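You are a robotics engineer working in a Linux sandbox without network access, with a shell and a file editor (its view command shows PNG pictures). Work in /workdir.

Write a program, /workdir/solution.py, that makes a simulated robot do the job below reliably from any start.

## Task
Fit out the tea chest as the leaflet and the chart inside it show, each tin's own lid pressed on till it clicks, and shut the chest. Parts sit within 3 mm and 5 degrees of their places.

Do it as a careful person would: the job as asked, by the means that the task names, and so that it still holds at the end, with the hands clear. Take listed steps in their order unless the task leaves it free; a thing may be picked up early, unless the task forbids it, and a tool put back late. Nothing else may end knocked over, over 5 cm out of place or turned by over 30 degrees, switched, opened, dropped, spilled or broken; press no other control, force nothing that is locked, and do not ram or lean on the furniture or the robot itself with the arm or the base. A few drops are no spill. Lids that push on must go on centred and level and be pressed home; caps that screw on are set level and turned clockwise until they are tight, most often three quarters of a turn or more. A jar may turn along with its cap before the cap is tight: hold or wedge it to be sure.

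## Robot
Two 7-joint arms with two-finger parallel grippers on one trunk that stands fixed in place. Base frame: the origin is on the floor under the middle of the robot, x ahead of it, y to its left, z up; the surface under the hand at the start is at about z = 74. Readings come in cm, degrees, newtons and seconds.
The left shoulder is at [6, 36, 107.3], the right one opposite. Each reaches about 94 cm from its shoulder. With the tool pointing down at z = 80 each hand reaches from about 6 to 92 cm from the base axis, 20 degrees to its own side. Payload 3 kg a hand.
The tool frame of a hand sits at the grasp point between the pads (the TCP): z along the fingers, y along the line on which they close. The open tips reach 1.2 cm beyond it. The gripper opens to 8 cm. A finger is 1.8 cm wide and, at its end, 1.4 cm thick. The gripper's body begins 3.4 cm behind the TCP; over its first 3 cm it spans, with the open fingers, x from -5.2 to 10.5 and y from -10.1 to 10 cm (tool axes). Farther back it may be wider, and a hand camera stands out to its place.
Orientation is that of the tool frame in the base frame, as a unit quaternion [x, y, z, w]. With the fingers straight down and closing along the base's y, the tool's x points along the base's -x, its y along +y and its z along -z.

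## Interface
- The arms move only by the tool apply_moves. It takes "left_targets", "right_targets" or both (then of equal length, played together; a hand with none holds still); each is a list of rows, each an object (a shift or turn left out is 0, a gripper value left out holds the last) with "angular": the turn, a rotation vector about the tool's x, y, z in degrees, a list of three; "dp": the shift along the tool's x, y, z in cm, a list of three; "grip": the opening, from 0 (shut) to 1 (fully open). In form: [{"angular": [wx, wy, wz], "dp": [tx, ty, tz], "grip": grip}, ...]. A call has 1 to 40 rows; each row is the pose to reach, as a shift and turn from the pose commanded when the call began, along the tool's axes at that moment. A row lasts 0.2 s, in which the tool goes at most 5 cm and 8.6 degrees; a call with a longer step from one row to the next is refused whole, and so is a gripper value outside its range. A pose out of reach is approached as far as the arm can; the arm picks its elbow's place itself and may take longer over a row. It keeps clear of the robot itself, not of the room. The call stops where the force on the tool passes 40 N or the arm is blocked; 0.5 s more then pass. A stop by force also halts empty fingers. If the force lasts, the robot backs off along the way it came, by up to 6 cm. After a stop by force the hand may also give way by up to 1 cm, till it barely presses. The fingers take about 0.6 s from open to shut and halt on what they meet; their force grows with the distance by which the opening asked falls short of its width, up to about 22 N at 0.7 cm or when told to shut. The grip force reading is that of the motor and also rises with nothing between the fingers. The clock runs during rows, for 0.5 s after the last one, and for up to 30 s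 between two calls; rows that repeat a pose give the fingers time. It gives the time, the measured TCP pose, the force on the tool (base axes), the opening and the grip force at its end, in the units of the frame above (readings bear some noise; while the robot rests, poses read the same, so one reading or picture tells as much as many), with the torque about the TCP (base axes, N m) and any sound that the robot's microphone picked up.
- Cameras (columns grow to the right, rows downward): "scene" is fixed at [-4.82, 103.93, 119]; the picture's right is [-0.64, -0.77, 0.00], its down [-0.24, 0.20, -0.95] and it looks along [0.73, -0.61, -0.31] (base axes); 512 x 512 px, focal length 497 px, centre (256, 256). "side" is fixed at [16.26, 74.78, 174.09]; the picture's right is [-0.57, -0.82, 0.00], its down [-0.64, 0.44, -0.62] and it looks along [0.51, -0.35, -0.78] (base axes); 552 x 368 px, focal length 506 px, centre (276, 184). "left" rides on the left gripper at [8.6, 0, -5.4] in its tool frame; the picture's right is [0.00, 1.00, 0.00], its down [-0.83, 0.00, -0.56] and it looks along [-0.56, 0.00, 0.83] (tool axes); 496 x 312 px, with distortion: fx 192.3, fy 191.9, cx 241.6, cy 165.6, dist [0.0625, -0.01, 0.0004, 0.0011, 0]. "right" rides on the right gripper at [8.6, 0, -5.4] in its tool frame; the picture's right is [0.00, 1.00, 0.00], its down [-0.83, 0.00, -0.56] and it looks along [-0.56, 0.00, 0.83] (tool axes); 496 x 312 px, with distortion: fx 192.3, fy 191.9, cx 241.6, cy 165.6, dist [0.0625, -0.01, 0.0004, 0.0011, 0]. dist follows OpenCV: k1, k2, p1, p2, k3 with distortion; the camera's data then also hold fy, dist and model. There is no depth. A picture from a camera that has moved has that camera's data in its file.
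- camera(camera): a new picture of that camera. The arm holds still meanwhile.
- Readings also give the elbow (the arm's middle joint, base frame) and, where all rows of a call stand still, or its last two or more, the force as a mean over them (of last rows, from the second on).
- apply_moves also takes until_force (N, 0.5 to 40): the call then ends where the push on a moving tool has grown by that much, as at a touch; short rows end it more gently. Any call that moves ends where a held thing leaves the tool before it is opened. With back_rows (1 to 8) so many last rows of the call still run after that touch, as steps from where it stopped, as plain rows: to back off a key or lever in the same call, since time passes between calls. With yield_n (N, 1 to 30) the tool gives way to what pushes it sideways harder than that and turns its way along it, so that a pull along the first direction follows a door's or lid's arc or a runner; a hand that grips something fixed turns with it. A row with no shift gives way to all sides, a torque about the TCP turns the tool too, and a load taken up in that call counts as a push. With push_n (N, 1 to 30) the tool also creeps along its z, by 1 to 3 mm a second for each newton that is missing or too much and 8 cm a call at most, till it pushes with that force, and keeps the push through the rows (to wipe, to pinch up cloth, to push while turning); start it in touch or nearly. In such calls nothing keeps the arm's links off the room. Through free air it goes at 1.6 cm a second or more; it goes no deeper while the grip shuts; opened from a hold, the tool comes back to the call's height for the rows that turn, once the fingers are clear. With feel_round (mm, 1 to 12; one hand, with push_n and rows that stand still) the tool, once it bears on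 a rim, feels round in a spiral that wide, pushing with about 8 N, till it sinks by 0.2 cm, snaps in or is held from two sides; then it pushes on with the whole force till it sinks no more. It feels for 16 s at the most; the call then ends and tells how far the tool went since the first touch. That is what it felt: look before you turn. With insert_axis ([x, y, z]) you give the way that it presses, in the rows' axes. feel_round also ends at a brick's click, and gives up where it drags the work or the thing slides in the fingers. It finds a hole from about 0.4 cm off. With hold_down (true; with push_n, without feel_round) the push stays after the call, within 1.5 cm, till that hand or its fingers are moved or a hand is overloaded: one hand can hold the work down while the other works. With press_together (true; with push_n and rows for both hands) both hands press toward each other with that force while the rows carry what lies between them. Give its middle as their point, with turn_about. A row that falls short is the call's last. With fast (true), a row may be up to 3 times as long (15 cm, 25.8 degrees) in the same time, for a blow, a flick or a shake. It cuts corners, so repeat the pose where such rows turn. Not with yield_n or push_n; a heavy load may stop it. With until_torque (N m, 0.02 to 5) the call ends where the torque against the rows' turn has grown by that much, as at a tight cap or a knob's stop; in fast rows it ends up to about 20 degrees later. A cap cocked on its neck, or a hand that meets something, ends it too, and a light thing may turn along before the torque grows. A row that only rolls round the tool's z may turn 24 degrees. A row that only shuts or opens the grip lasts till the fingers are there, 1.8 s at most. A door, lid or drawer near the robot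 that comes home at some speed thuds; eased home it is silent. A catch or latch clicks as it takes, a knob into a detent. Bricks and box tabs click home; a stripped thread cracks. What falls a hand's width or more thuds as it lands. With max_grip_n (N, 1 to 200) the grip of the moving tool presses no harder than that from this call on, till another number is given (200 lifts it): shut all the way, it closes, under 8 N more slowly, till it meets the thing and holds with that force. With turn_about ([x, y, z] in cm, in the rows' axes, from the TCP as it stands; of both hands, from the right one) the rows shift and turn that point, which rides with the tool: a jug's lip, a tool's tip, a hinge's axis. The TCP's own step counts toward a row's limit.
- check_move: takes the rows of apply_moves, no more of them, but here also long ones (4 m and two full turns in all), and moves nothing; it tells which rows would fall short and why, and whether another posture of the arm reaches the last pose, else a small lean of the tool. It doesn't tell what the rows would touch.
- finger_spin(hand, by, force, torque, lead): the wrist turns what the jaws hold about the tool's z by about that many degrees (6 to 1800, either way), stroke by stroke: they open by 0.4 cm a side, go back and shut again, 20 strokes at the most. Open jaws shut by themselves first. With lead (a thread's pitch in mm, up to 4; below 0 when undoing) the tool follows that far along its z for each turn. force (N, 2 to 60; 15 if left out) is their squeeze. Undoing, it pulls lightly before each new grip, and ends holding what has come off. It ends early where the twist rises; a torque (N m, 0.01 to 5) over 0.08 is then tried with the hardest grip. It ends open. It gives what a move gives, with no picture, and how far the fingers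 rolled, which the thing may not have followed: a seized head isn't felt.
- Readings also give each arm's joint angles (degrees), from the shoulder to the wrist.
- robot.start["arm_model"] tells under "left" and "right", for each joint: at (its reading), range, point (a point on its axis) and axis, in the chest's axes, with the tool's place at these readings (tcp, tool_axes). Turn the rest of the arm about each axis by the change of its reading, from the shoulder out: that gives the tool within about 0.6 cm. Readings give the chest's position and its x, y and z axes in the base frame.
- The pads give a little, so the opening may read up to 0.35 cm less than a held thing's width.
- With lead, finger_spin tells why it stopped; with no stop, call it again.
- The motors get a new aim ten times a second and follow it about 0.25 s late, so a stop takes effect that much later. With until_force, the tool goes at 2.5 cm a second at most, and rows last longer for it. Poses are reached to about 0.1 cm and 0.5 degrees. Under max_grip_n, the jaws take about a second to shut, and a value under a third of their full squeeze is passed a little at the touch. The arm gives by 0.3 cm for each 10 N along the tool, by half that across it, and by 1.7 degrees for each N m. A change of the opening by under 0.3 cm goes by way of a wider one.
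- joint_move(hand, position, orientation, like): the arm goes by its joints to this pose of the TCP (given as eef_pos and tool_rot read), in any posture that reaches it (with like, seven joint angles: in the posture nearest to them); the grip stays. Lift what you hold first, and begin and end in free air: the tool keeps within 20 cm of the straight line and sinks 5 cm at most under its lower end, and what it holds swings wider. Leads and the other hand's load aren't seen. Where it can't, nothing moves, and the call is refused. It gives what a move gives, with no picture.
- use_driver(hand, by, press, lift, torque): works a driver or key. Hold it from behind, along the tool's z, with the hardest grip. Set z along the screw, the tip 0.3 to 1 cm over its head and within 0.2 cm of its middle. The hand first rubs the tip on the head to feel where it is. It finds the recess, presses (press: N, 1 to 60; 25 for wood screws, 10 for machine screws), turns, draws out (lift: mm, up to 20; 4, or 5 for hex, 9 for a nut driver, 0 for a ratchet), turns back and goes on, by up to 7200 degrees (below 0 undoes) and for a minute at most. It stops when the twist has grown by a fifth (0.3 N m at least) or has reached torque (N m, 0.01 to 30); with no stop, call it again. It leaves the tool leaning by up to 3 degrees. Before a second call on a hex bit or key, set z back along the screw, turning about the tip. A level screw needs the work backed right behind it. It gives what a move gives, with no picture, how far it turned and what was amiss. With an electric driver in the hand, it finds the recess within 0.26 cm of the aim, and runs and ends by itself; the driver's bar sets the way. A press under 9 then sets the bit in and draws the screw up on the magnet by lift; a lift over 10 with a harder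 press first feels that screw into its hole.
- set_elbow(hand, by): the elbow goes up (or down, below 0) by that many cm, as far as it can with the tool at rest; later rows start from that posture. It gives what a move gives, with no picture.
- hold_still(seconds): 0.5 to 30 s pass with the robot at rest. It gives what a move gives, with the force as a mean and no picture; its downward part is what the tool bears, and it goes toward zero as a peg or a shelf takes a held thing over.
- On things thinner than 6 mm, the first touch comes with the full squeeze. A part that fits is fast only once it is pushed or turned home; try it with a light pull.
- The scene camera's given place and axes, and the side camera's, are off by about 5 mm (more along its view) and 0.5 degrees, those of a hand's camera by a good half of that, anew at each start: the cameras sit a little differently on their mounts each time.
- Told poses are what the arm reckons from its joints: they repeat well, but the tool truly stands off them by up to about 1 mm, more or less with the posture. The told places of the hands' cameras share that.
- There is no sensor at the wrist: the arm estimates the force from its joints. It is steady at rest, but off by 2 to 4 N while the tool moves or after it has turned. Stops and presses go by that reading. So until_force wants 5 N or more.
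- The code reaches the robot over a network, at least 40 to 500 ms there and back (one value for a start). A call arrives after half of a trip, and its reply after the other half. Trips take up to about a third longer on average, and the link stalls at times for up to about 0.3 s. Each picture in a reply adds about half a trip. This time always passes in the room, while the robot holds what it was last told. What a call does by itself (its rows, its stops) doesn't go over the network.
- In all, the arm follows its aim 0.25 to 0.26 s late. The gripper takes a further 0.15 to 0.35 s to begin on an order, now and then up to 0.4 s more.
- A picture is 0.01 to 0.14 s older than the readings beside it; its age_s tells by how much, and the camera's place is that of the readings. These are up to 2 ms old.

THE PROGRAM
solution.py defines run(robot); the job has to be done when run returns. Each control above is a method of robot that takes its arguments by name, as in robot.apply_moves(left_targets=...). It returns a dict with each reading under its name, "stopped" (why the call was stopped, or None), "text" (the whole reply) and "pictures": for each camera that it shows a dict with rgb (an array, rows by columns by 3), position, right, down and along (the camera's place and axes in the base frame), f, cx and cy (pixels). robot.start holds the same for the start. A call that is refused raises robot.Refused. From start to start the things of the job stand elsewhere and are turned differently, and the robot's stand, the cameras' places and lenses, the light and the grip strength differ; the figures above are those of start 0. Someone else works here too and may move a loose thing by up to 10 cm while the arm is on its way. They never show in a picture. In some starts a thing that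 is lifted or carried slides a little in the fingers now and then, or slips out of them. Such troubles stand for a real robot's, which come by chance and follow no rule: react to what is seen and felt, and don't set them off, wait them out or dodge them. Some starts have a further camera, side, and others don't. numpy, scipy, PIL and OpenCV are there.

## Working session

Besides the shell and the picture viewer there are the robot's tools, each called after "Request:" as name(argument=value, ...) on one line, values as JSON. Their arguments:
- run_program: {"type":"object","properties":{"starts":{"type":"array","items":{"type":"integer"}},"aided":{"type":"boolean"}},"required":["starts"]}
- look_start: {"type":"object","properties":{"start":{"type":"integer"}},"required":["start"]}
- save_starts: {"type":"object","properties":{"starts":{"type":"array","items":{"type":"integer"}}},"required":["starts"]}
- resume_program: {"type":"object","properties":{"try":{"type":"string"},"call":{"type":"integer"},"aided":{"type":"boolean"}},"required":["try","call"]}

Start 0 reads:
time_s: 0.0
left_eef_pos: [25.95, 72.93, 108.76]
left_tool_rot: [0.0, 1.0, -0.001, -0.001]
left_wrist_force: [0.0, 0.0, 0.0]
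left_torque: [0.0, 0.0, 0.0]
left_grip_width: 8.0
left_grip_force: 0.1
left_joint angles: [-56.1, -23.1, -5.1, 140.1, -2.3, 63.0, -59.7]
left_elbow: [2.7, 32.41, 139.6]
right_eef_pos: [60.11, -3.09, 103.89]
right_tool_rot: [-0.001, 1.0, -0.001, -0.001]
right_wrist_force: [0.0, 0.0, 0.0]
right_torque: [0.0, 0.0, 0.0]
right_grip_width: 8.0
right_grip_force: 0.1
right_joint angles: [26.9, 16.3, 4.9, 101.7, -1.6, 62.2, 32.3]
right_elbow: [20.6, -27.81, 135.31]
chest position: [0.02, 0.01, 107.29]
chest axes: [[1.0, 0.0, 0.0], [0.0, 1.0, 0.0], [0.0, 0.0, 1.0]]
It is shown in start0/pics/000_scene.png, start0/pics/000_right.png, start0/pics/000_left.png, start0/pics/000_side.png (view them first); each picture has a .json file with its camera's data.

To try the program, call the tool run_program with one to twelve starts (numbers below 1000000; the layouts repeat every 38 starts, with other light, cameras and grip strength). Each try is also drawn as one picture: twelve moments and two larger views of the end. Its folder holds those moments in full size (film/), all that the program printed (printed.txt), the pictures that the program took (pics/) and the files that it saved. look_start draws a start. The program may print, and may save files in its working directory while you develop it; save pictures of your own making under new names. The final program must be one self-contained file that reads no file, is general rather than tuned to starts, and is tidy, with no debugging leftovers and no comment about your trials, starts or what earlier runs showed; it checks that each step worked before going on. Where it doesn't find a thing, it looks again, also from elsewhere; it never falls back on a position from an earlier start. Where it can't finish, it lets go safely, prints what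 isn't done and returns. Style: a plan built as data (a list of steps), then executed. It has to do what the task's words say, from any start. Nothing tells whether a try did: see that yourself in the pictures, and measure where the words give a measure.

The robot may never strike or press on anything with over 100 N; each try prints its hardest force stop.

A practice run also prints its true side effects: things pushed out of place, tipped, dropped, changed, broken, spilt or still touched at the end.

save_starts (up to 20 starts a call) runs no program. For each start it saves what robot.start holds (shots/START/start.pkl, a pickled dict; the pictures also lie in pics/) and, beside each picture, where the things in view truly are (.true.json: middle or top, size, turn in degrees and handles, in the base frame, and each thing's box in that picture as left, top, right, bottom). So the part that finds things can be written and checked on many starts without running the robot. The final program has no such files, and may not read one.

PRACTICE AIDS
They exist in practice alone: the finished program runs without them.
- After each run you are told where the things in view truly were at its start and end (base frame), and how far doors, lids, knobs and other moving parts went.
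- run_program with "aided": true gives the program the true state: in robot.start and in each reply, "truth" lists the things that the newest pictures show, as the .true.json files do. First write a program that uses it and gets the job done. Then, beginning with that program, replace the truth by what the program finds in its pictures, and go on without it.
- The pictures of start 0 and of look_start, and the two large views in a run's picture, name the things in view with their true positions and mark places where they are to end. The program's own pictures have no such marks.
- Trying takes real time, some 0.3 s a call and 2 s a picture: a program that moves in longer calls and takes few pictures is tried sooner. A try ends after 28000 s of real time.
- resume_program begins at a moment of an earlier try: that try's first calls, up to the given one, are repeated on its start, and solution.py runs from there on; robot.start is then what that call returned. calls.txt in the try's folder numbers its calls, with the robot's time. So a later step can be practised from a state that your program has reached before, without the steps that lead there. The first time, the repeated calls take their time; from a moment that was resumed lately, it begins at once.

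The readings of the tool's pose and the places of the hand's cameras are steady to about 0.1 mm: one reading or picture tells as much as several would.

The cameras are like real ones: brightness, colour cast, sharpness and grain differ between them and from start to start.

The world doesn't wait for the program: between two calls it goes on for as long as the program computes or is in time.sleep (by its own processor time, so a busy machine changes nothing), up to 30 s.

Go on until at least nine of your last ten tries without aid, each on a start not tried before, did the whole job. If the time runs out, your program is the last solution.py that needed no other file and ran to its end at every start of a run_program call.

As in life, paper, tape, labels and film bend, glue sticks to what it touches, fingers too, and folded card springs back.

```bash
cd /workdir; ls -laR . | head -50; cat start0/pics/*.json; nproc; free -g; python3 -c "import cv2, scipy, numpy; print(cv2.__version__, scipy.__version__, numpy.__version__)"
```

```text
.:
total 16
drwxr-xr-x  4 agent agent 4096 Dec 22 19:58 .
drwxr-xr-x 22 root  root  4096 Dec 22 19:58 ..
drwxr-xr-x  2 agent agent 4096 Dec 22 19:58 pics
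drwxr-xr-x  3 agent agent 4096 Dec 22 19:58 start0

./pics:
total 8
drwxr-xr-x 2 agent agent 4096 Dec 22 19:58 .
drwxr-xr-x 4 agent agent 4096 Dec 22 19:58 ..

./start0:
total 12
drwxr-xr-x 3 agent agent 4096 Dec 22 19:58 .
drwxr-xr-x 4 agent agent 4096 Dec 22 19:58 ..
drwxr-xr-x 2 agent agent 4096 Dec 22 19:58 pics

./start0/pics:
total 1120
drwxr-xr-x 2 agent agent   4096 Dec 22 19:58 .
drwxr-xr-x 3 agent agent   4096 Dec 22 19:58 ..
-rw-r--r-- 1 agent agent    269 Jan  1  1970 000_left.json
-rw-r--r-- 1 agent agent 213891 Jan  1  1970 000_left.png
-rw-r--r-- 1 agent agent    270 Jan  1  1970 000_right.json
-rw-r--r-- 1 agent agent 210796 Jan  1  1970 000_right.png
-rw-r--r-- 1 agent agent    196 Jan  1  1970 000_scene.json
-rw-r--r-- 1 agent agent 399207 Jan  1  1970 000_scene.png
-rw-r--r-- 1 agent agent    197 Jan  1  1970 000_side.json
-rw-r--r-- 1 agent agent 287173 Jan  1  1970 000_side.png
{"position": [17.26, 72.9, 114.22], "right": [0.0006, 1.0, -0.0031], "down": [0.8274, 0.0013, 0.5617], "along": [0.5617, -0.0029, -0.8274], "f": 192.3, "cx": 241.6, "cy": 165.6, "fy": 191.9, "dist": [0.0625, -0.01, 0.0004, 0.0011, 0], "model": "radial", "age_s": 0.029}{"position": [51.47, -3.12, 109.3], "right": [-0.0006, 1.0, -0.0024], "down": [0.8277, 0.0019, 0.5612], "along": [0.5612, -0.0016, -0.8277], "f": 192.3, "cx": 241.6, "cy": 165.6, "fy": 191.9, "dist": [0.0625, -0.01, 0.0004, 0.0011, 0], "model": "radial", "age_s": 0.035}{"position": [-4.82, 103.93, 119.0], "right": [-0.641, -0.7675, 0.0], "down": [-0.2381, 0.1989, -0.9507], "along": [0.7296, -0.6094, -0.3102], "f": 496.7, "cx": 256.0, "cy": 256.0, "age_s": 0.095}{"position": [16.26, 74.78, 174.09], "right": [-0.5691, -0.8223, 0.0], "down": [-0.6428, 0.4449, -0.6236], "along": [0.5128, -0.3549, -0.7817], "f": 505.5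, "cx": 276.0, "cy": 184.0, "age_s": 0.063}2
               total        used        free      shared  buff/cache   available
Mem:               3           0           3           0           0           3
Swap:              0           0           0
4.12.0 1.16.1 2.3.5
```

View /workdir/start0/pics/000_scene.png

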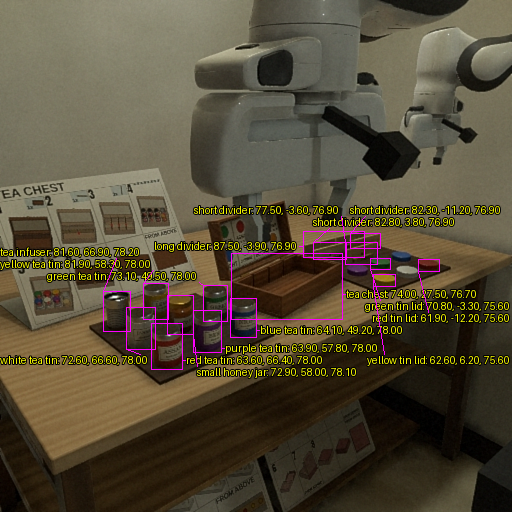

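View /workdir/start0/pics/000_right.png

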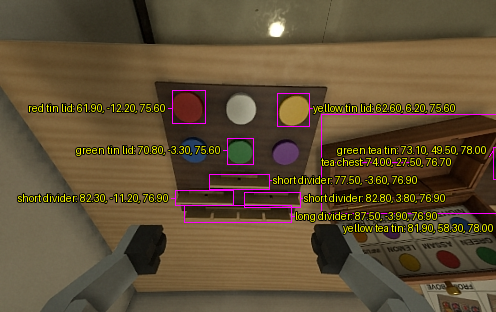

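View /workdir/start0/pics/000_left.png

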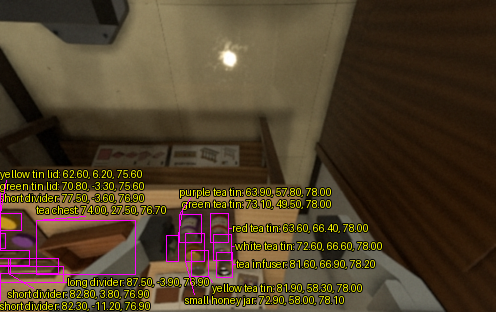

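View /workdir/start0/pics/000_side.png

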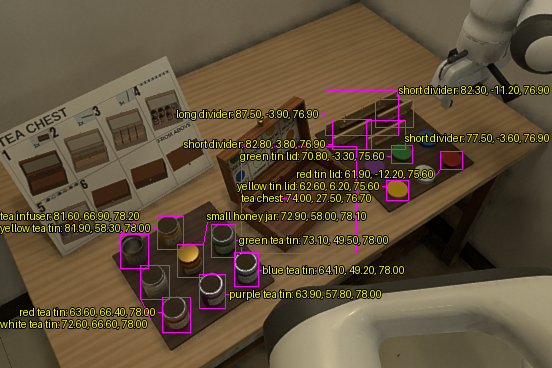

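Request:
save_starts(starts=[0,1,2,3,4,5,6,7,8,9,10,11,12,13,14,15,16,17,18,19])

```text
shots/0: start.pkl, pics/000_scene.true.json, pics/000_right.true.json, pics/000_left.true.json, pics/000_side.true.json
shots/1: start.pkl, pics/000_scene.true.json, pics/000_right.true.json, pics/000_left.true.json, pics/000_side.true.json
shots/2: start.pkl, pics/000_scene.true.json, pics/000_right.true.json, pics/000_left.true.json, pics/000_side.true.json
shots/3: start.pkl, pics/000_scene.true.json, pics/000_right.true.json, pics/000_left.true.json, pics/000_side.true.json
shots/4: start.pkl, pics/000_scene.true.json, pics/000_right.true.json, pics/000_left.true.json, pics/000_side.true.json
shots/5: start.pkl, pics/000_scene.true.json, pics/000_right.true.json, pics/000_left.true.json, pics/000_side.true.json
shots/6: start.pkl, pics/000_scene.true.json, pics/000_right.true.json, pics/000_left.true.json, pics/000_side.true.json
shots/7: start.pkl, pics/000_scene.true.json, pics/000_right.true.json, pics/000_left.true.json, pics/000_side.true.json
shots/8: start.pkl, pics/000_scene.true.json, pics/000_right.true.json, pics/000_left.true.json, pics/000_side.true.json
shots/9: start.pkl, pics/000_scene.true.json, pics/000_right.true.json, pics/000_left.true.json, pics/000_side.true.json
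shots/10: start.pkl, pics/000_scene.true.json, pics/000_right.true.json, pics/000_left.true.json, pics/000_side.true.json
shots/11: start.pkl, pics/000_scene.true.json, pics/000_right.true.json, pics/000_left.true.json, pics/000_side.true.json
shots/12: start.pkl, pics/000_scene.true.json, pics/000_right.true.json, pics/000_left.true.json, pics/000_side.true.json
shots/13: start.pkl, pics/000_scene.true.json, pics/000_right.true.json, pics/000_left.true.json, pics/000_side.true.json
shots/14: start.pkl, pics/000_scene.true.json, pics/000_right.true.json, pics/000_left.true.json, pics/000_side.true.json
shots/15: start.pkl, pics/000_scene.true.json, pics/000_right.true.json, pics/000_left.true.json, pics/000_side.true.json
shots/16: start.pkl, pics/000_scene.true.json, pics/000_right.true.json, pics/000_left.true.json, pics/000_side.true.json
shots/17: start.pkl, pics/000_scene.true.json, pics/000_right.true.json, pics/000_left.true.json, pics/000_side.true.json
shots/18: start.pkl, pics/000_scene.true.json, pics/000_right.true.json, pics/000_left.true.json, pics/000_side.true.json
shots/19: start.pkl, pics/000_scene.true.json, pics/000_right.true.json, pics/000_left.true.json, pics/000_side.true.json
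```

Request:
save_starts(starts=[20,21,22,23,24,25,26,27,28,29,30,31,32,33,34,35,36,37])

```text
shots/20: start.pkl, pics/000_scene.true.json, pics/000_right.true.json, pics/000_left.true.json, pics/000_side.true.json
shots/21: start.pkl, pics/000_scene.true.json, pics/000_right.true.json, pics/000_left.true.json, pics/000_side.true.json
shots/22: start.pkl, pics/000_scene.true.json, pics/000_right.true.json, pics/000_left.true.json, pics/000_side.true.json
shots/23: start.pkl, pics/000_scene.true.json, pics/000_right.true.json, pics/000_left.true.json, pics/000_side.true.json
shots/24: start.pkl, pics/000_scene.true.json, pics/000_right.true.json, pics/000_left.true.json, pics/000_side.true.json
shots/25: start.pkl, pics/000_scene.true.json, pics/000_right.true.json, pics/000_left.true.json, pics/000_side.true.json
shots/26: start.pkl, pics/000_scene.true.json, pics/000_right.true.json, pics/000_left.true.json, pics/000_side.true.json
shots/27: start.pkl, pics/000_scene.true.json, pics/000_right.true.json, pics/000_left.true.json, pics/000_side.true.json
shots/28: start.pkl, pics/000_scene.true.json, pics/000_right.true.json, pics/000_left.true.json, pics/000_side.true.json
shots/29: start.pkl, pics/000_scene.true.json, pics/000_right.true.json, pics/000_left.true.json, pics/000_side.true.json
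shots/30: start.pkl, pics/000_scene.true.json, pics/000_right.true.json, pics/000_left.true.json, pics/000_side.true.json
shots/31: start.pkl, pics/000_scene.true.json, pics/000_right.true.json, pics/000_left.true.json, pics/000_side.true.json
shots/32: start.pkl, pics/000_scene.true.json, pics/000_right.true.json, pics/000_left.true.json, pics/000_side.true.json
shots/33: start.pkl, pics/000_scene.true.json, pics/000_right.true.json, pics/000_left.true.json, pics/000_side.true.json
shots/34: start.pkl, pics/000_scene.true.json, pics/000_right.true.json, pics/000_left.true.json, pics/000_side.true.json
shots/35: start.pkl, pics/000_scene.true.json, pics/000_right.true.json, pics/000_left.true.json, pics/000_side.true.json
shots/36: start.pkl, pics/000_scene.true.json, pics/000_right.true.json, pics/000_left.true.json, pics/000_side.true.json
shots/37: start.pkl, pics/000_scene.true.json, pics/000_right.true.json, pics/000_left.true.json, pics/000_side.true.json
```

```bash
cd /workdir; ls shots/0 shots/0/pics; for f in shots/0/pics/*.true.json; do echo $f; cat $f; echo; done; python3 -c "
import pickle
d=pickle.load(open('shots/0/start.pkl','rb'))
for k,v in d.items():
    if k=='pictures':
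        for c,p in v.items(): print(c,{a:(b if a!='rgb' else b.shape) for a,b in p.items()})
    else: print(k,repr(v))
"
```

```text
shots/0:
pics
start.pkl

shots/0/pics:
000_left.json
000_left.png
000_left.true.json
000_right.json
000_right.png
000_right.true.json
000_scene.json
000_scene.png
000_scene.true.json
000_side.json
000_side.png
000_side.true.json
shots/0/pics/000_left.true.json
{"time_s": 0.0, "things": [{"name": "tea chest", "centre": [74.0, 27.5, 76.7], "size": [26.2, 13.8, 5.4], "yaw": -77.0, "tilt": 0, "foot_top_z": [74.0, 79.4], "box": [36, 220, 135, 274]}, {"name": "long divider", "centre": [87.5, -3.9, 76.9], "size": [24.9, 0.6, 4.0], "yaw": -92.0, "tilt": 0, "foot_top_z": [74.9, 78.9], "box": [-27, 266, 63, 282]}, {"name": "short divider", "centre": [82.8, 3.8, 76.9], "size": [12.5, 0.6, 4.0], "yaw": -92.0, "tilt": 0, "foot_top_z": [74.9, 78.9], "box": [8, 258, 58, 273]}, {"name": "short divider", "centre": [82.3, -11.2, 76.9], "size": [12.5, 0.6, 4.0], "yaw": -92.0, "tilt": 0, "foot_top_z": [74.9, 78.9], "box": [-35, 258, 10, 273]}, {"name": "short divider", "centre": [77.5, -3.6, 76.9], "size": [12.5, 0.6, 4.0], "yaw": -92.0, "tilt": 0, "foot_top_z": [74.9, 78.9], "box": [-28, 250, 29, 265]}, {"name": "green tea tin", "centre": [73.1, 49.5, 78.0], "size": [5.0, 5.0, 6.2], "yaw": -102.0, "tilt": 0, "foot_top_z": [74.9, 81.1], "box": [166, 235, 178, 261]}, {"name": "red tea tin", "centre": [63.6, 66.4, 78.0], "size": [5.0, 5.0, 6.2], "yaw": -88.0, "tilt": 0, "foot_top_z": [74.9, 81.1], "box": [210, 213, 228, 242]}, {"name": "yellow tea tin", "centre": [81.9, 58.3, 78.0], "size": [5.0, 5.0, 6.2], "yaw": -74.0, "tilt": 0, "foot_top_z": [74.9, 81.1], "box": [191, 250, 208, 276]}, {"name": "blue tea tin", "centre": [64.1, 49.2, 78.0], "size": [5.0, 5.0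, 6.2], "yaw": -102.0, "tilt": 0, "foot_top_z": [74.9, 81.1]}, {"name": "white tea tin", "centre": [72.6, 66.6, 78.0], "size": [5.0, 5.0, 6.2], "yaw": -88.0, "tilt": 0, "foot_top_z": [74.9, 81.1], "box": [213, 234, 231, 260]}, {"name": "purple tea tin", "centre": [63.9, 57.8, 78.0], "size": [5.0, 5.0, 6.2], "yaw": -74.0, "tilt": 0, "foot_top_z": [74.9, 81.1], "box": [179, 214, 201, 242]}, {"name": "tea infuser", "centre": [81.6, 66.9, 78.2], "size": [5.0, 5.0, 6.6], "yaw": -178.0, "tilt": 0, "foot_top_z": [74.9, 81.5], "box": [216, 252, 232, 277]}, {"name": "small honey jar", "centre": [72.9, 58.0, 78.1], "size": [4.8, 4.8, 6.4], "yaw": -88.0, "tilt": 0, "foot_top_z": [74.9, 81.3], "box": [185, 233, 204, 261]}, {"name": "green tin lid", "centre": [70.8, -3.3, 75.6], "size": [5.3, 5.3, 1.4], "yaw": 178.0, "tilt": 0, "foot_top_z": [74.9, 76.3], "box": [-22, 233, 5, 248]}, {"name": "red tin lid", "centre": [61.9, -12.2, 75.6], "size": [5.3, 5.3, 1.4], "yaw": 178.0, "tilt": 0, "foot_top_z": [74.9, 76.3]}, {"name": "yellow tin lid", "centre": [62.6, 6.2, 75.6], "size": [5.3, 5.3, 1.4], "yaw": 178.0, "tilt": 0, "foot_top_z": [74.9, 76.3], "box": [-8, 213, 21, 230]}]}
shots/0/pics/000_right.true.json
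{"time_s": 0.0, "things": [{"name": "tea chest", "centre": [74.0, 27.5, 76.7], "size": [26.2, 13.8, 5.4], "yaw": -77.0, "tilt": 0, "foot_top_z": [74.0, 79.4], "box": [321, 114, 512, 213]}, {"name": "long divider", "centre": [87.5, -3.9, 76.9], "size": [24.9, 0.6, 4.0], "yaw": -92.0, "tilt": 0, "foot_top_z": [74.9, 78.9], "box": [184, 205, 291, 222]}, {"name": "short divider", "centre": [82.8, 3.8, 76.9], "size": [12.5, 0.6, 4.0], "yaw": -92.0, "tilt": 0, "foot_top_z": [74.9, 78.9], "box": [244, 192, 300, 207]}, {"name": "short divider", "centre": [82.3, -11.2, 76.9], "size": [12.5, 0.6, 4.0], "yaw": -92.0, "tilt": 0, "foot_top_z": [74.9, 78.9], "box": [175, 190, 233, 205]}, {"name": "short divider", "centre": [77.5, -3.6, 76.9], "size": [12.5, 0.6, 4.0], "yaw": -92.0, "tilt": 0, "foot_top_z": [74.9, 78.9], "box": [209, 174, 269, 189]}, {"name": "green tea tin", "centre": [73.1, 49.5, 78.0], "size": [5.0, 5.0, 6.2], "yaw": -102.0, "tilt": 0, "foot_top_z": [74.9, 81.1], "box": [493, 147, 519, 179]}, {"name": "red tea tin", "centre": [63.6, 66.4, 78.0], "size": [5.0, 5.0, 6.2], "yaw": -88.0, "tilt": 0, "foot_top_z": [74.9, 81.1]}, {"name": "yellow tea tin", "centre": [81.9, 58.3, 78.0], "size": [5.0, 5.0, 6.2], "yaw": -74.0, "tilt": 0, "foot_top_z": [74.9, 81.1], "box": [507, 186, 519, 205]}, {"name": "blue tea tin", "centre": [64.1, 49.2, 78.0], "size": [5.0, 5.0, 6.2], "yaw": -102.0, "tilt": 0, "foot_top_z": [74.9, 81.1]}, {"name": "white tea tin", "centre": [72.6, 66.6, 78.0], "size": [5.0, 5.0, 6.2], "yaw": -88.0, "tilt": 0, "foot_top_z": [74.9, 81.1]}, {"name": "purple tea tin", "centre": [63.9, 57.8, 78.0], "size": [5.0, 5.0, 6.2], "yaw": -74.0, "tilt": 0, "foot_top_z": [74.9, 81.1]}, {"name": "tea infuser", "centre": [81.6, 66.9, 78.2], "size": [5.0, 5.0, 6.6], "yaw":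 -178.0, "tilt": 0, "foot_top_z": [74.9, 81.5]}, {"name": "small honey jar", "centre": [72.9, 58.0, 78.1], "size": [4.8, 4.8, 6.4], "yaw": -88.0, "tilt": 0, "foot_top_z": [74.9, 81.3]}, {"name": "green tin lid", "centre": [70.8, -3.3, 75.6], "size": [5.3, 5.3, 1.4], "yaw": 178.0, "tilt": 0, "foot_top_z": [74.9, 76.3], "box": [227, 138, 253, 164]}, {"name": "red tin lid", "centre": [61.9, -12.2, 75.6], "size": [5.3, 5.3, 1.4], "yaw": 178.0, "tilt": 0, "foot_top_z": [74.9, 76.3], "box": [172, 90, 205, 123]}, {"name": "yellow tin lid", "centre": [62.6, 6.2, 75.6], "size": [5.3, 5.3, 1.4], "yaw": 178.0, "tilt": 0, "foot_top_z": [74.9, 76.3], "box": [277, 93, 309, 126]}]}
shots/0/pics/000_scene.true.json
{"time_s": 0.0, "things": [{"name": "tea chest", "centre": [74.0, 27.5, 76.7], "size": [26.2, 13.8, 5.4], "yaw": -77.0, "tilt": 0, "foot_top_z": [74.0, 79.4], "box": [231, 253, 342, 319]}, {"name": "long divider", "centre": [87.5, -3.9, 76.9], "size": [24.9, 0.6, 4.0], "yaw": -92.0, "tilt": 0, "foot_top_z": [74.9, 78.9], "box": [303, 231, 364, 257]}, {"name": "short divider", "centre": [82.8, 3.8, 76.9], "size": [12.5, 0.6, 4.0], "yaw": -92.0, "tilt": 0, "foot_top_z": [74.9, 78.9], "box": [313, 242, 346, 259]}, {"name": "short divider", "centre": [82.3, -11.2, 76.9], "size": [12.5, 0.6, 4.0], "yaw": -92.0, "tilt": 0, "foot_top_z": [74.9, 78.9], "box": [350, 233, 380, 248]}, {"name": "short divider", "centre": [77.5, -3.6, 76.9], "size": [12.5, 0.6, 4.0], "yaw": -92.0, "tilt": 0, "foot_top_z": [74.9, 78.9], "box": [345, 242, 377, 264]}, {"name": "green tea tin", "centre": [73.1, 49.5, 78.0], "size": [5.0, 5.0, 6.2], "yaw": -102.0, "tilt": 0, "foot_top_z": [74.9, 81.1], "box": [203, 285, 227, 321]}, {"name": "red tea tin", "centre": [63.6, 66.4, 78.0], "size": [5.0, 5.0, 6.2],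 "yaw": -88.0, "tilt": 0, "foot_top_z": [74.9, 81.1], "box": [151, 323, 182, 369]}, {"name": "yellow tea tin", "centre": [81.9, 58.3, 78.0], "size": [5.0, 5.0, 6.2], "yaw": -74.0, "tilt": 0, "foot_top_z": [74.9, 81.1], "box": [143, 283, 168, 319]}, {"name": "blue tea tin", "centre": [64.1, 49.2, 78.0], "size": [5.0, 5.0, 6.2], "yaw": -102.0, "tilt": 0, "foot_top_z": [74.9, 81.1], "box": [230, 298, 256, 337]}, {"name": "white tea tin", "centre": [72.6, 66.6, 78.0], "size": [5.0, 5.0, 6.2], "yaw": -88.0, "tilt": 0, "foot_top_z": [74.9, 81.1], "box": [126, 307, 155, 349]}, {"name": "purple tea tin", "centre": [63.9, 57.8, 78.0], "size": [5.0, 5.0, 6.2], "yaw": -74.0, "tilt": 0, "foot_top_z": [74.9, 81.1], "box": [193, 310, 221, 352]}, {"name": "tea infuser", "centre": [81.6, 66.9, 78.2], "size": [5.0, 5.0, 6.6], "yaw": -178.0, "tilt": 0, "foot_top_z": [74.9, 81.5], "box": [103, 291, 130, 331]}, {"name": "small honey jar", "centre": [72.9, 58.0, 78.1], "size": [4.8, 4.8, 6.4], "yaw": -88.0, "tilt": 0, "foot_top_z": [74.9, 81.3], "box": [167, 295, 193, 334]}, {"name": "green tin lid", "centre": [70.8, -3.3, 75.6], "size": [5.3, 5.3, 1.4], "yaw": 178.0, "tilt": 0, "foot_top_z": [74.9, 76.3], "box": [370, 258, 390, 269]}, {"name": "red tin lid", "centre": [61.9, -12.2, 75.6], "size": [5.3, 5.3, 1.4], "yaw": 178.0, "tilt": 0, "foot_top_z": [74.9, 76.3], "box": [418, 259, 439, 271]}, {"name": "yellow tin lid", "centre": [62.6, 6.2, 75.6], "size": [5.3, 5.3, 1.4], "yaw": 178.0, "tilt": 0, "foot_top_z": [74.9, 76.3], "box": [373, 274, 395, 286]}]}
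shots/0/pics/000_side.true.json
{"time_s": 0.0, "things": [{"name": "tea chest", "centre": [74.0, 27.5, 76.7], "size": [26.2, 13.8, 5.4], "yaw": -77.0, "tilt": 0, "foot_top_z": [74.0, 79.4], "box": [241, 146, 356, 253]}, {"name": "long divider", "centre": [87.5, -3.9, 76.9], "size": [24.9, 0.6, 4.0], "yaw": -92.0, "tilt": 0, "foot_top_z": [74.9, 78.9], "box": [325, 90, 398, 135]}, {"name": "short divider", "centre": [82.8, 3.8, 76.9], "size": [12.5, 0.6, 4.0], "yaw": -92.0, "tilt": 0, "foot_top_z": [74.9, 78.9], "box": [332, 119, 371, 149]}, {"name": "short divider", "centre": [82.3, -11.2, 76.9], "size": [12.5, 0.6, 4.0], "yaw": -92.0, "tilt": 0, "foot_top_z": [74.9, 78.9], "box": [375, 99, 413, 127]}, {"name": "short divider", "centre": [77.5, -3.6, 76.9], "size": [12.5, 0.6, 4.0], "yaw": -92.0, "tilt": 0, "foot_top_z": [74.9, 78.9], "box": [366, 120, 405, 149]}, {"name": "green tea tin", "centre": [73.1, 49.5, 78.0], "size": [5.0, 5.0, 6.2], "yaw": -102.0, "tilt": 0, "foot_top_z": [74.9, 81.1], "box": [211, 224, 235, 257]}, {"name": "red tea tin", "centre": [63.6, 66.4, 78.0], "size": [5.0, 5.0, 6.2], "yaw": -88.0, "tilt": 0, "foot_top_z": [74.9, 81.1], "box": [162, 297, 190, 332]}, {"name": "yellow tea tin", "centre": [81.9, 58.3, 78.0], "size": [5.0, 5.0, 6.2], "yaw": -74.0, "tilt": 0, "foot_top_z": [74.9, 81.1], "box": [157, 216, 183, 249]}, {"name": "blue tea tin", "centre": [64.1, 49.2, 78.0], "size": [5.0, 5.0, 6.2], "yaw": -102.0, "tilt": 0, "foot_top_z": [74.9, 81.1], "box": [234, 252, 258, 286]}, {"name": "white tea tin", "centre": [72.6, 66.6, 78.0], "size": [5.0, 5.0, 6.2], "yaw": -88.0, "tilt": 0, "foot_top_z": [74.9, 81.1], "box": [140, 265, 169, 299]}, {"name": "purple tea tin", "centre": [63.9, 57.8, 78.0], "size": [5.0, 5.0, 6.2], "yaw": -74.0, "tilt":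 0, "foot_top_z": [74.9, 81.1], "box": [199, 274, 225, 308]}, {"name": "tea infuser", "centre": [81.6, 66.9, 78.2], "size": [5.0, 5.0, 6.6], "yaw": -178.0, "tilt": 0, "foot_top_z": [74.9, 81.5], "box": [120, 234, 148, 268]}, {"name": "small honey jar", "centre": [72.9, 58.0, 78.1], "size": [4.8, 4.8, 6.4], "yaw": -88.0, "tilt": 0, "foot_top_z": [74.9, 81.3], "box": [177, 244, 203, 277]}, {"name": "green tin lid", "centre": [70.8, -3.3, 75.6], "size": [5.3, 5.3, 1.4], "yaw": 178.0, "tilt": 0, "foot_top_z": [74.9, 76.3], "box": [391, 145, 412, 163]}, {"name": "red tin lid", "centre": [61.9, -12.2, 75.6], "size": [5.3, 5.3, 1.4], "yaw": 178.0, "tilt": 0, "foot_top_z": [74.9, 76.3], "box": [440, 151, 462, 169]}, {"name": "yellow tin lid", "centre": [62.6, 6.2, 75.6], "size": [5.3, 5.3, 1.4], "yaw": 178.0, "tilt": 0, "foot_top_z": [74.9, 76.3], "box": [386, 180, 408, 200]}]}
stopped None
text 'time_s: 0.0\nleft_eef_pos: [25.95, 72.93, 108.76]\nleft_tool_rot: [0.0, 1.0, -0.001, -0.001]\nleft_wrist_force: [0.0, 0.0, 0.0]\nleft_torque: [0.0, 0.0, 0.0]\nleft_grip_width: 8.0\nleft_grip_force: 0.1\nleft_joint angles: [-56.1, -23.1, -5.1, 140.1, -2.3, 63.0, -59.7]\nleft_elbow: [2.7, 32.41, 139.6]\nright_eef_pos: [60.11, -3.09, 103.89]\nright_tool_rot: [-0.001, 1.0, -0.001, -0.001]\nright_wrist_force: [0.0, 0.0, 0.0]\nright_torque: [0.0, 0.0, 0.0]\nright_grip_width: 8.0\nright_grip_force: 0.1\nright_joint angles: [26.9, 16.3, 4.9, 101.7, -1.6, 62.2, 32.3]\nright_elbow: [20.6, -27.81, 135.31]\nchest position: [0.02, 0.01, 107.29]\nchest axes: [[1.0, 0.0, 0.0], [0.0, 1.0, 0.0], [0.0, 0.0, 1.0]]'
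time_s 0.0
left_eef_pos [25.95, 72.93, 108.76]
left_tool_rot [0.0, 1.0, -0.001, -0.001]
left_wrist_force [0.0, 0.0, 0.0]
left_torque [0.0, 0.0, 0.0]
left_grip_width 8.0
left_grip_force 0.1
left_joint angles [-56.1, -23.1, -5.1, 140.1, -2.3, 63.0, -59.7]
left_elbow [2.7, 32.41, 139.6]
right_eef_pos [60.11, -3.09, 103.89]
right_tool_rot [-0.001, 1.0, -0.001, -0.001]
right_wrist_force [0.0, 0.0, 0.0]
right_torque [0.0, 0.0, 0.0]
right_grip_width 8.0
right_grip_force 0.1
right_joint angles [26.9, 16.3, 4.9, 101.7, -1.6, 62.2, 32.3]
right_elbow [20.6, -27.81, 135.31]
chest position [0.02, 0.01, 107.29]
chest axes [[1.0, 0.0, 0.0], [0.0, 1.0, 0.0], [0.0, 0.0, 1.0]]
scene {'position': array([ -4.82, 103.93, 119.  ]), 'right': array([-0.641 , -0.7675,  0.    ]), 'down': array([-0.2381,  0.1989, -0.9507]), 'along': array([ 0.7296, -0.6094, -0.3102]), 'f': 496.7, 'cx': 256.0, 'cy': 256.0, 'age_s': 0.095, 'rgb': (512, 512, 3)}
right {'position': array([ 51.47,  -3.12, 109.3 ]), 'right': array([-6.0e-04,  1.0e+00, -2.4e-03]), 'down': array([0.8277, 0.0019, 0.5612]), 'along': array([ 0.5612, -0.0016, -0.8277]), 'f': 192.3, 'cx': 241.6, 'cy': 165.6, 'fy': 191.9, 'dist': array([ 0.0625, -0.01  ,  0.0004,  0.0011,  0.    ]), 'model': 'radial', 'age_s': 0.035, 'rgb': (312, 496, 3)}
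left {'position': array([ 17.26,  72.9 , 114.22]), 'right': array([ 6.0e-04,  1.0e+00, -3.1e-03]), 'down': array([0.8274, 0.0013, 0.5617]), 'along': array([ 0.5617, -0.0029, -0.8274]), 'f': 192.3, 'cx': 241.6, 'cy': 165.6, 'fy': 191.9, 'dist': array([ 0.0625, -0.01  ,  0.0004,  0.0011,  0.    ]), 'model': 'radial', 'age_s': 0.029, 'rgb': (312, 496, 3)}
side {'position': array([ 16.26,  74.78, 174.09]), 'right': array([-0.5691, -0.8223,  0.    ]), 'down': array([-0.6428,  0.4449, -0.6236]), 'along': array([ 0.5128, -0.3549, -0.7817]), 'f': 505.5, 'cx': 276.0, 'cy': 184.0, 'age_s': 0.063, 'rgb': (368, 552, 3)}
arm_model {'left': {'at': [-56.06, -23.06, -5.12, 140.07, -2.26, 63.02, -59.75], 'range': [[-164.0, 164.0], [-99.0, 99.0], [-164.0, 164.0], [6.0, 174.0], [-164.0, 164.0], [-33.0, 179.0], [-209.0, 119.0]], 'point': [[6.0, 36.0, 0.0], [6.0, 36.0, 0.0], [-0.91, 25.73, 29.07], [2.7, 32.41, 32.29], [21.53, 65.35, 22.16], [21.53, 65.35, 22.16], [25.96, 72.94, 11.45]], 'axis': [[0.0, 0.0, -1.0], [-0.8296, 0.5583, 0.0], [0.2187, 0.325, -0.9201], [-0.8722, 0.488, -0.035], [-0.4486, -0.7692, 0.4551], [-0.8638, 0.5039, 0.0002], [0.0009, 0.0013, 1.0]], 'slides': [False, False, False, False, False, False, False], 'tcp': [25.95, 72.93, 1.45], 'tool_axes': [[-1.0, 0.0001, 0.0009], [0.0001, 1.0, -0.0013], [-0.0009, -0.0013, -1.0]]}, 'right': {'at': [26.89, 16.33, 4.9, 101.67, -1.56, 62.15, 32.26], 'range': [[-164.0, 164.0], [-99.0, 99.0], [-164.0, 164.0], [6.0, 174.0], [-164.0, 164.0], [-33.0, 179.0], [-209.0, 119.0]], 'point': [[6.0, -36.0, 0.0], [6.0, -36.0, 0.0], [13.93, -31.98, 30.32], [20.64, -27.79, 28.01], [52.7, -7.78, 17.3], [52.7, -7.78, 17.3], [60.12, -3.08, 6.59]], 'axis': [[0.0, 0.0, 1.0], [-0.4522, 0.8919, 0.0], [0.2508, 0.1272, 0.9596], [-0.5236, 0.8516, 0.024], [0.7466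, 0.4723, -0.4686], [-0.5346, 0.8451, 0.0], [-0.0014, -0.0009, -1.0]], 'slides': [False, False, False, False, False, False, False], 'tcp': [60.11, -3.09, -3.41], 'tool_axes': [[-1.0, -0.0009, 0.0014], [-0.0009, 1.0, -0.0009], [-0.0014, -0.0009, -1.0]]}}
```

```bash
cd /workdir; mkdir -p tmp; cat > crop.py <<'EOF'
import sys, cv2
f=sys.argv[1]; x0,y0,x1,y1=map(int,sys.argv[2:6]); s=float(sys.argv[6]); out=sys.argv[7]
im=cv2.imread(f)[y0:y1,x0:x1]
im=cv2.resize(im,None,fx=s,fy=s,interpolation=cv2.INTER_CUBIC)
if len(sys.argv)>8:
    import numpy as np
    g=float(sys.argv[8]); im=(255*(im/255.)**g).astype('uint8')
cv2.imwrite(out,im)
EOF
python3 crop.py shots/0/pics/000_scene.png 0 150 300 400 4 tmp/a.png 0.7; python3 crop.py shots/0/pics/000_side.png 0 40 500 360 2.6 tmp/b.png 0.7;  python3 crop.py shots/0/pics/000_right.png 0 0 496 312 2.6 tmp/c.png 0.7
```

```text
(no output)
```

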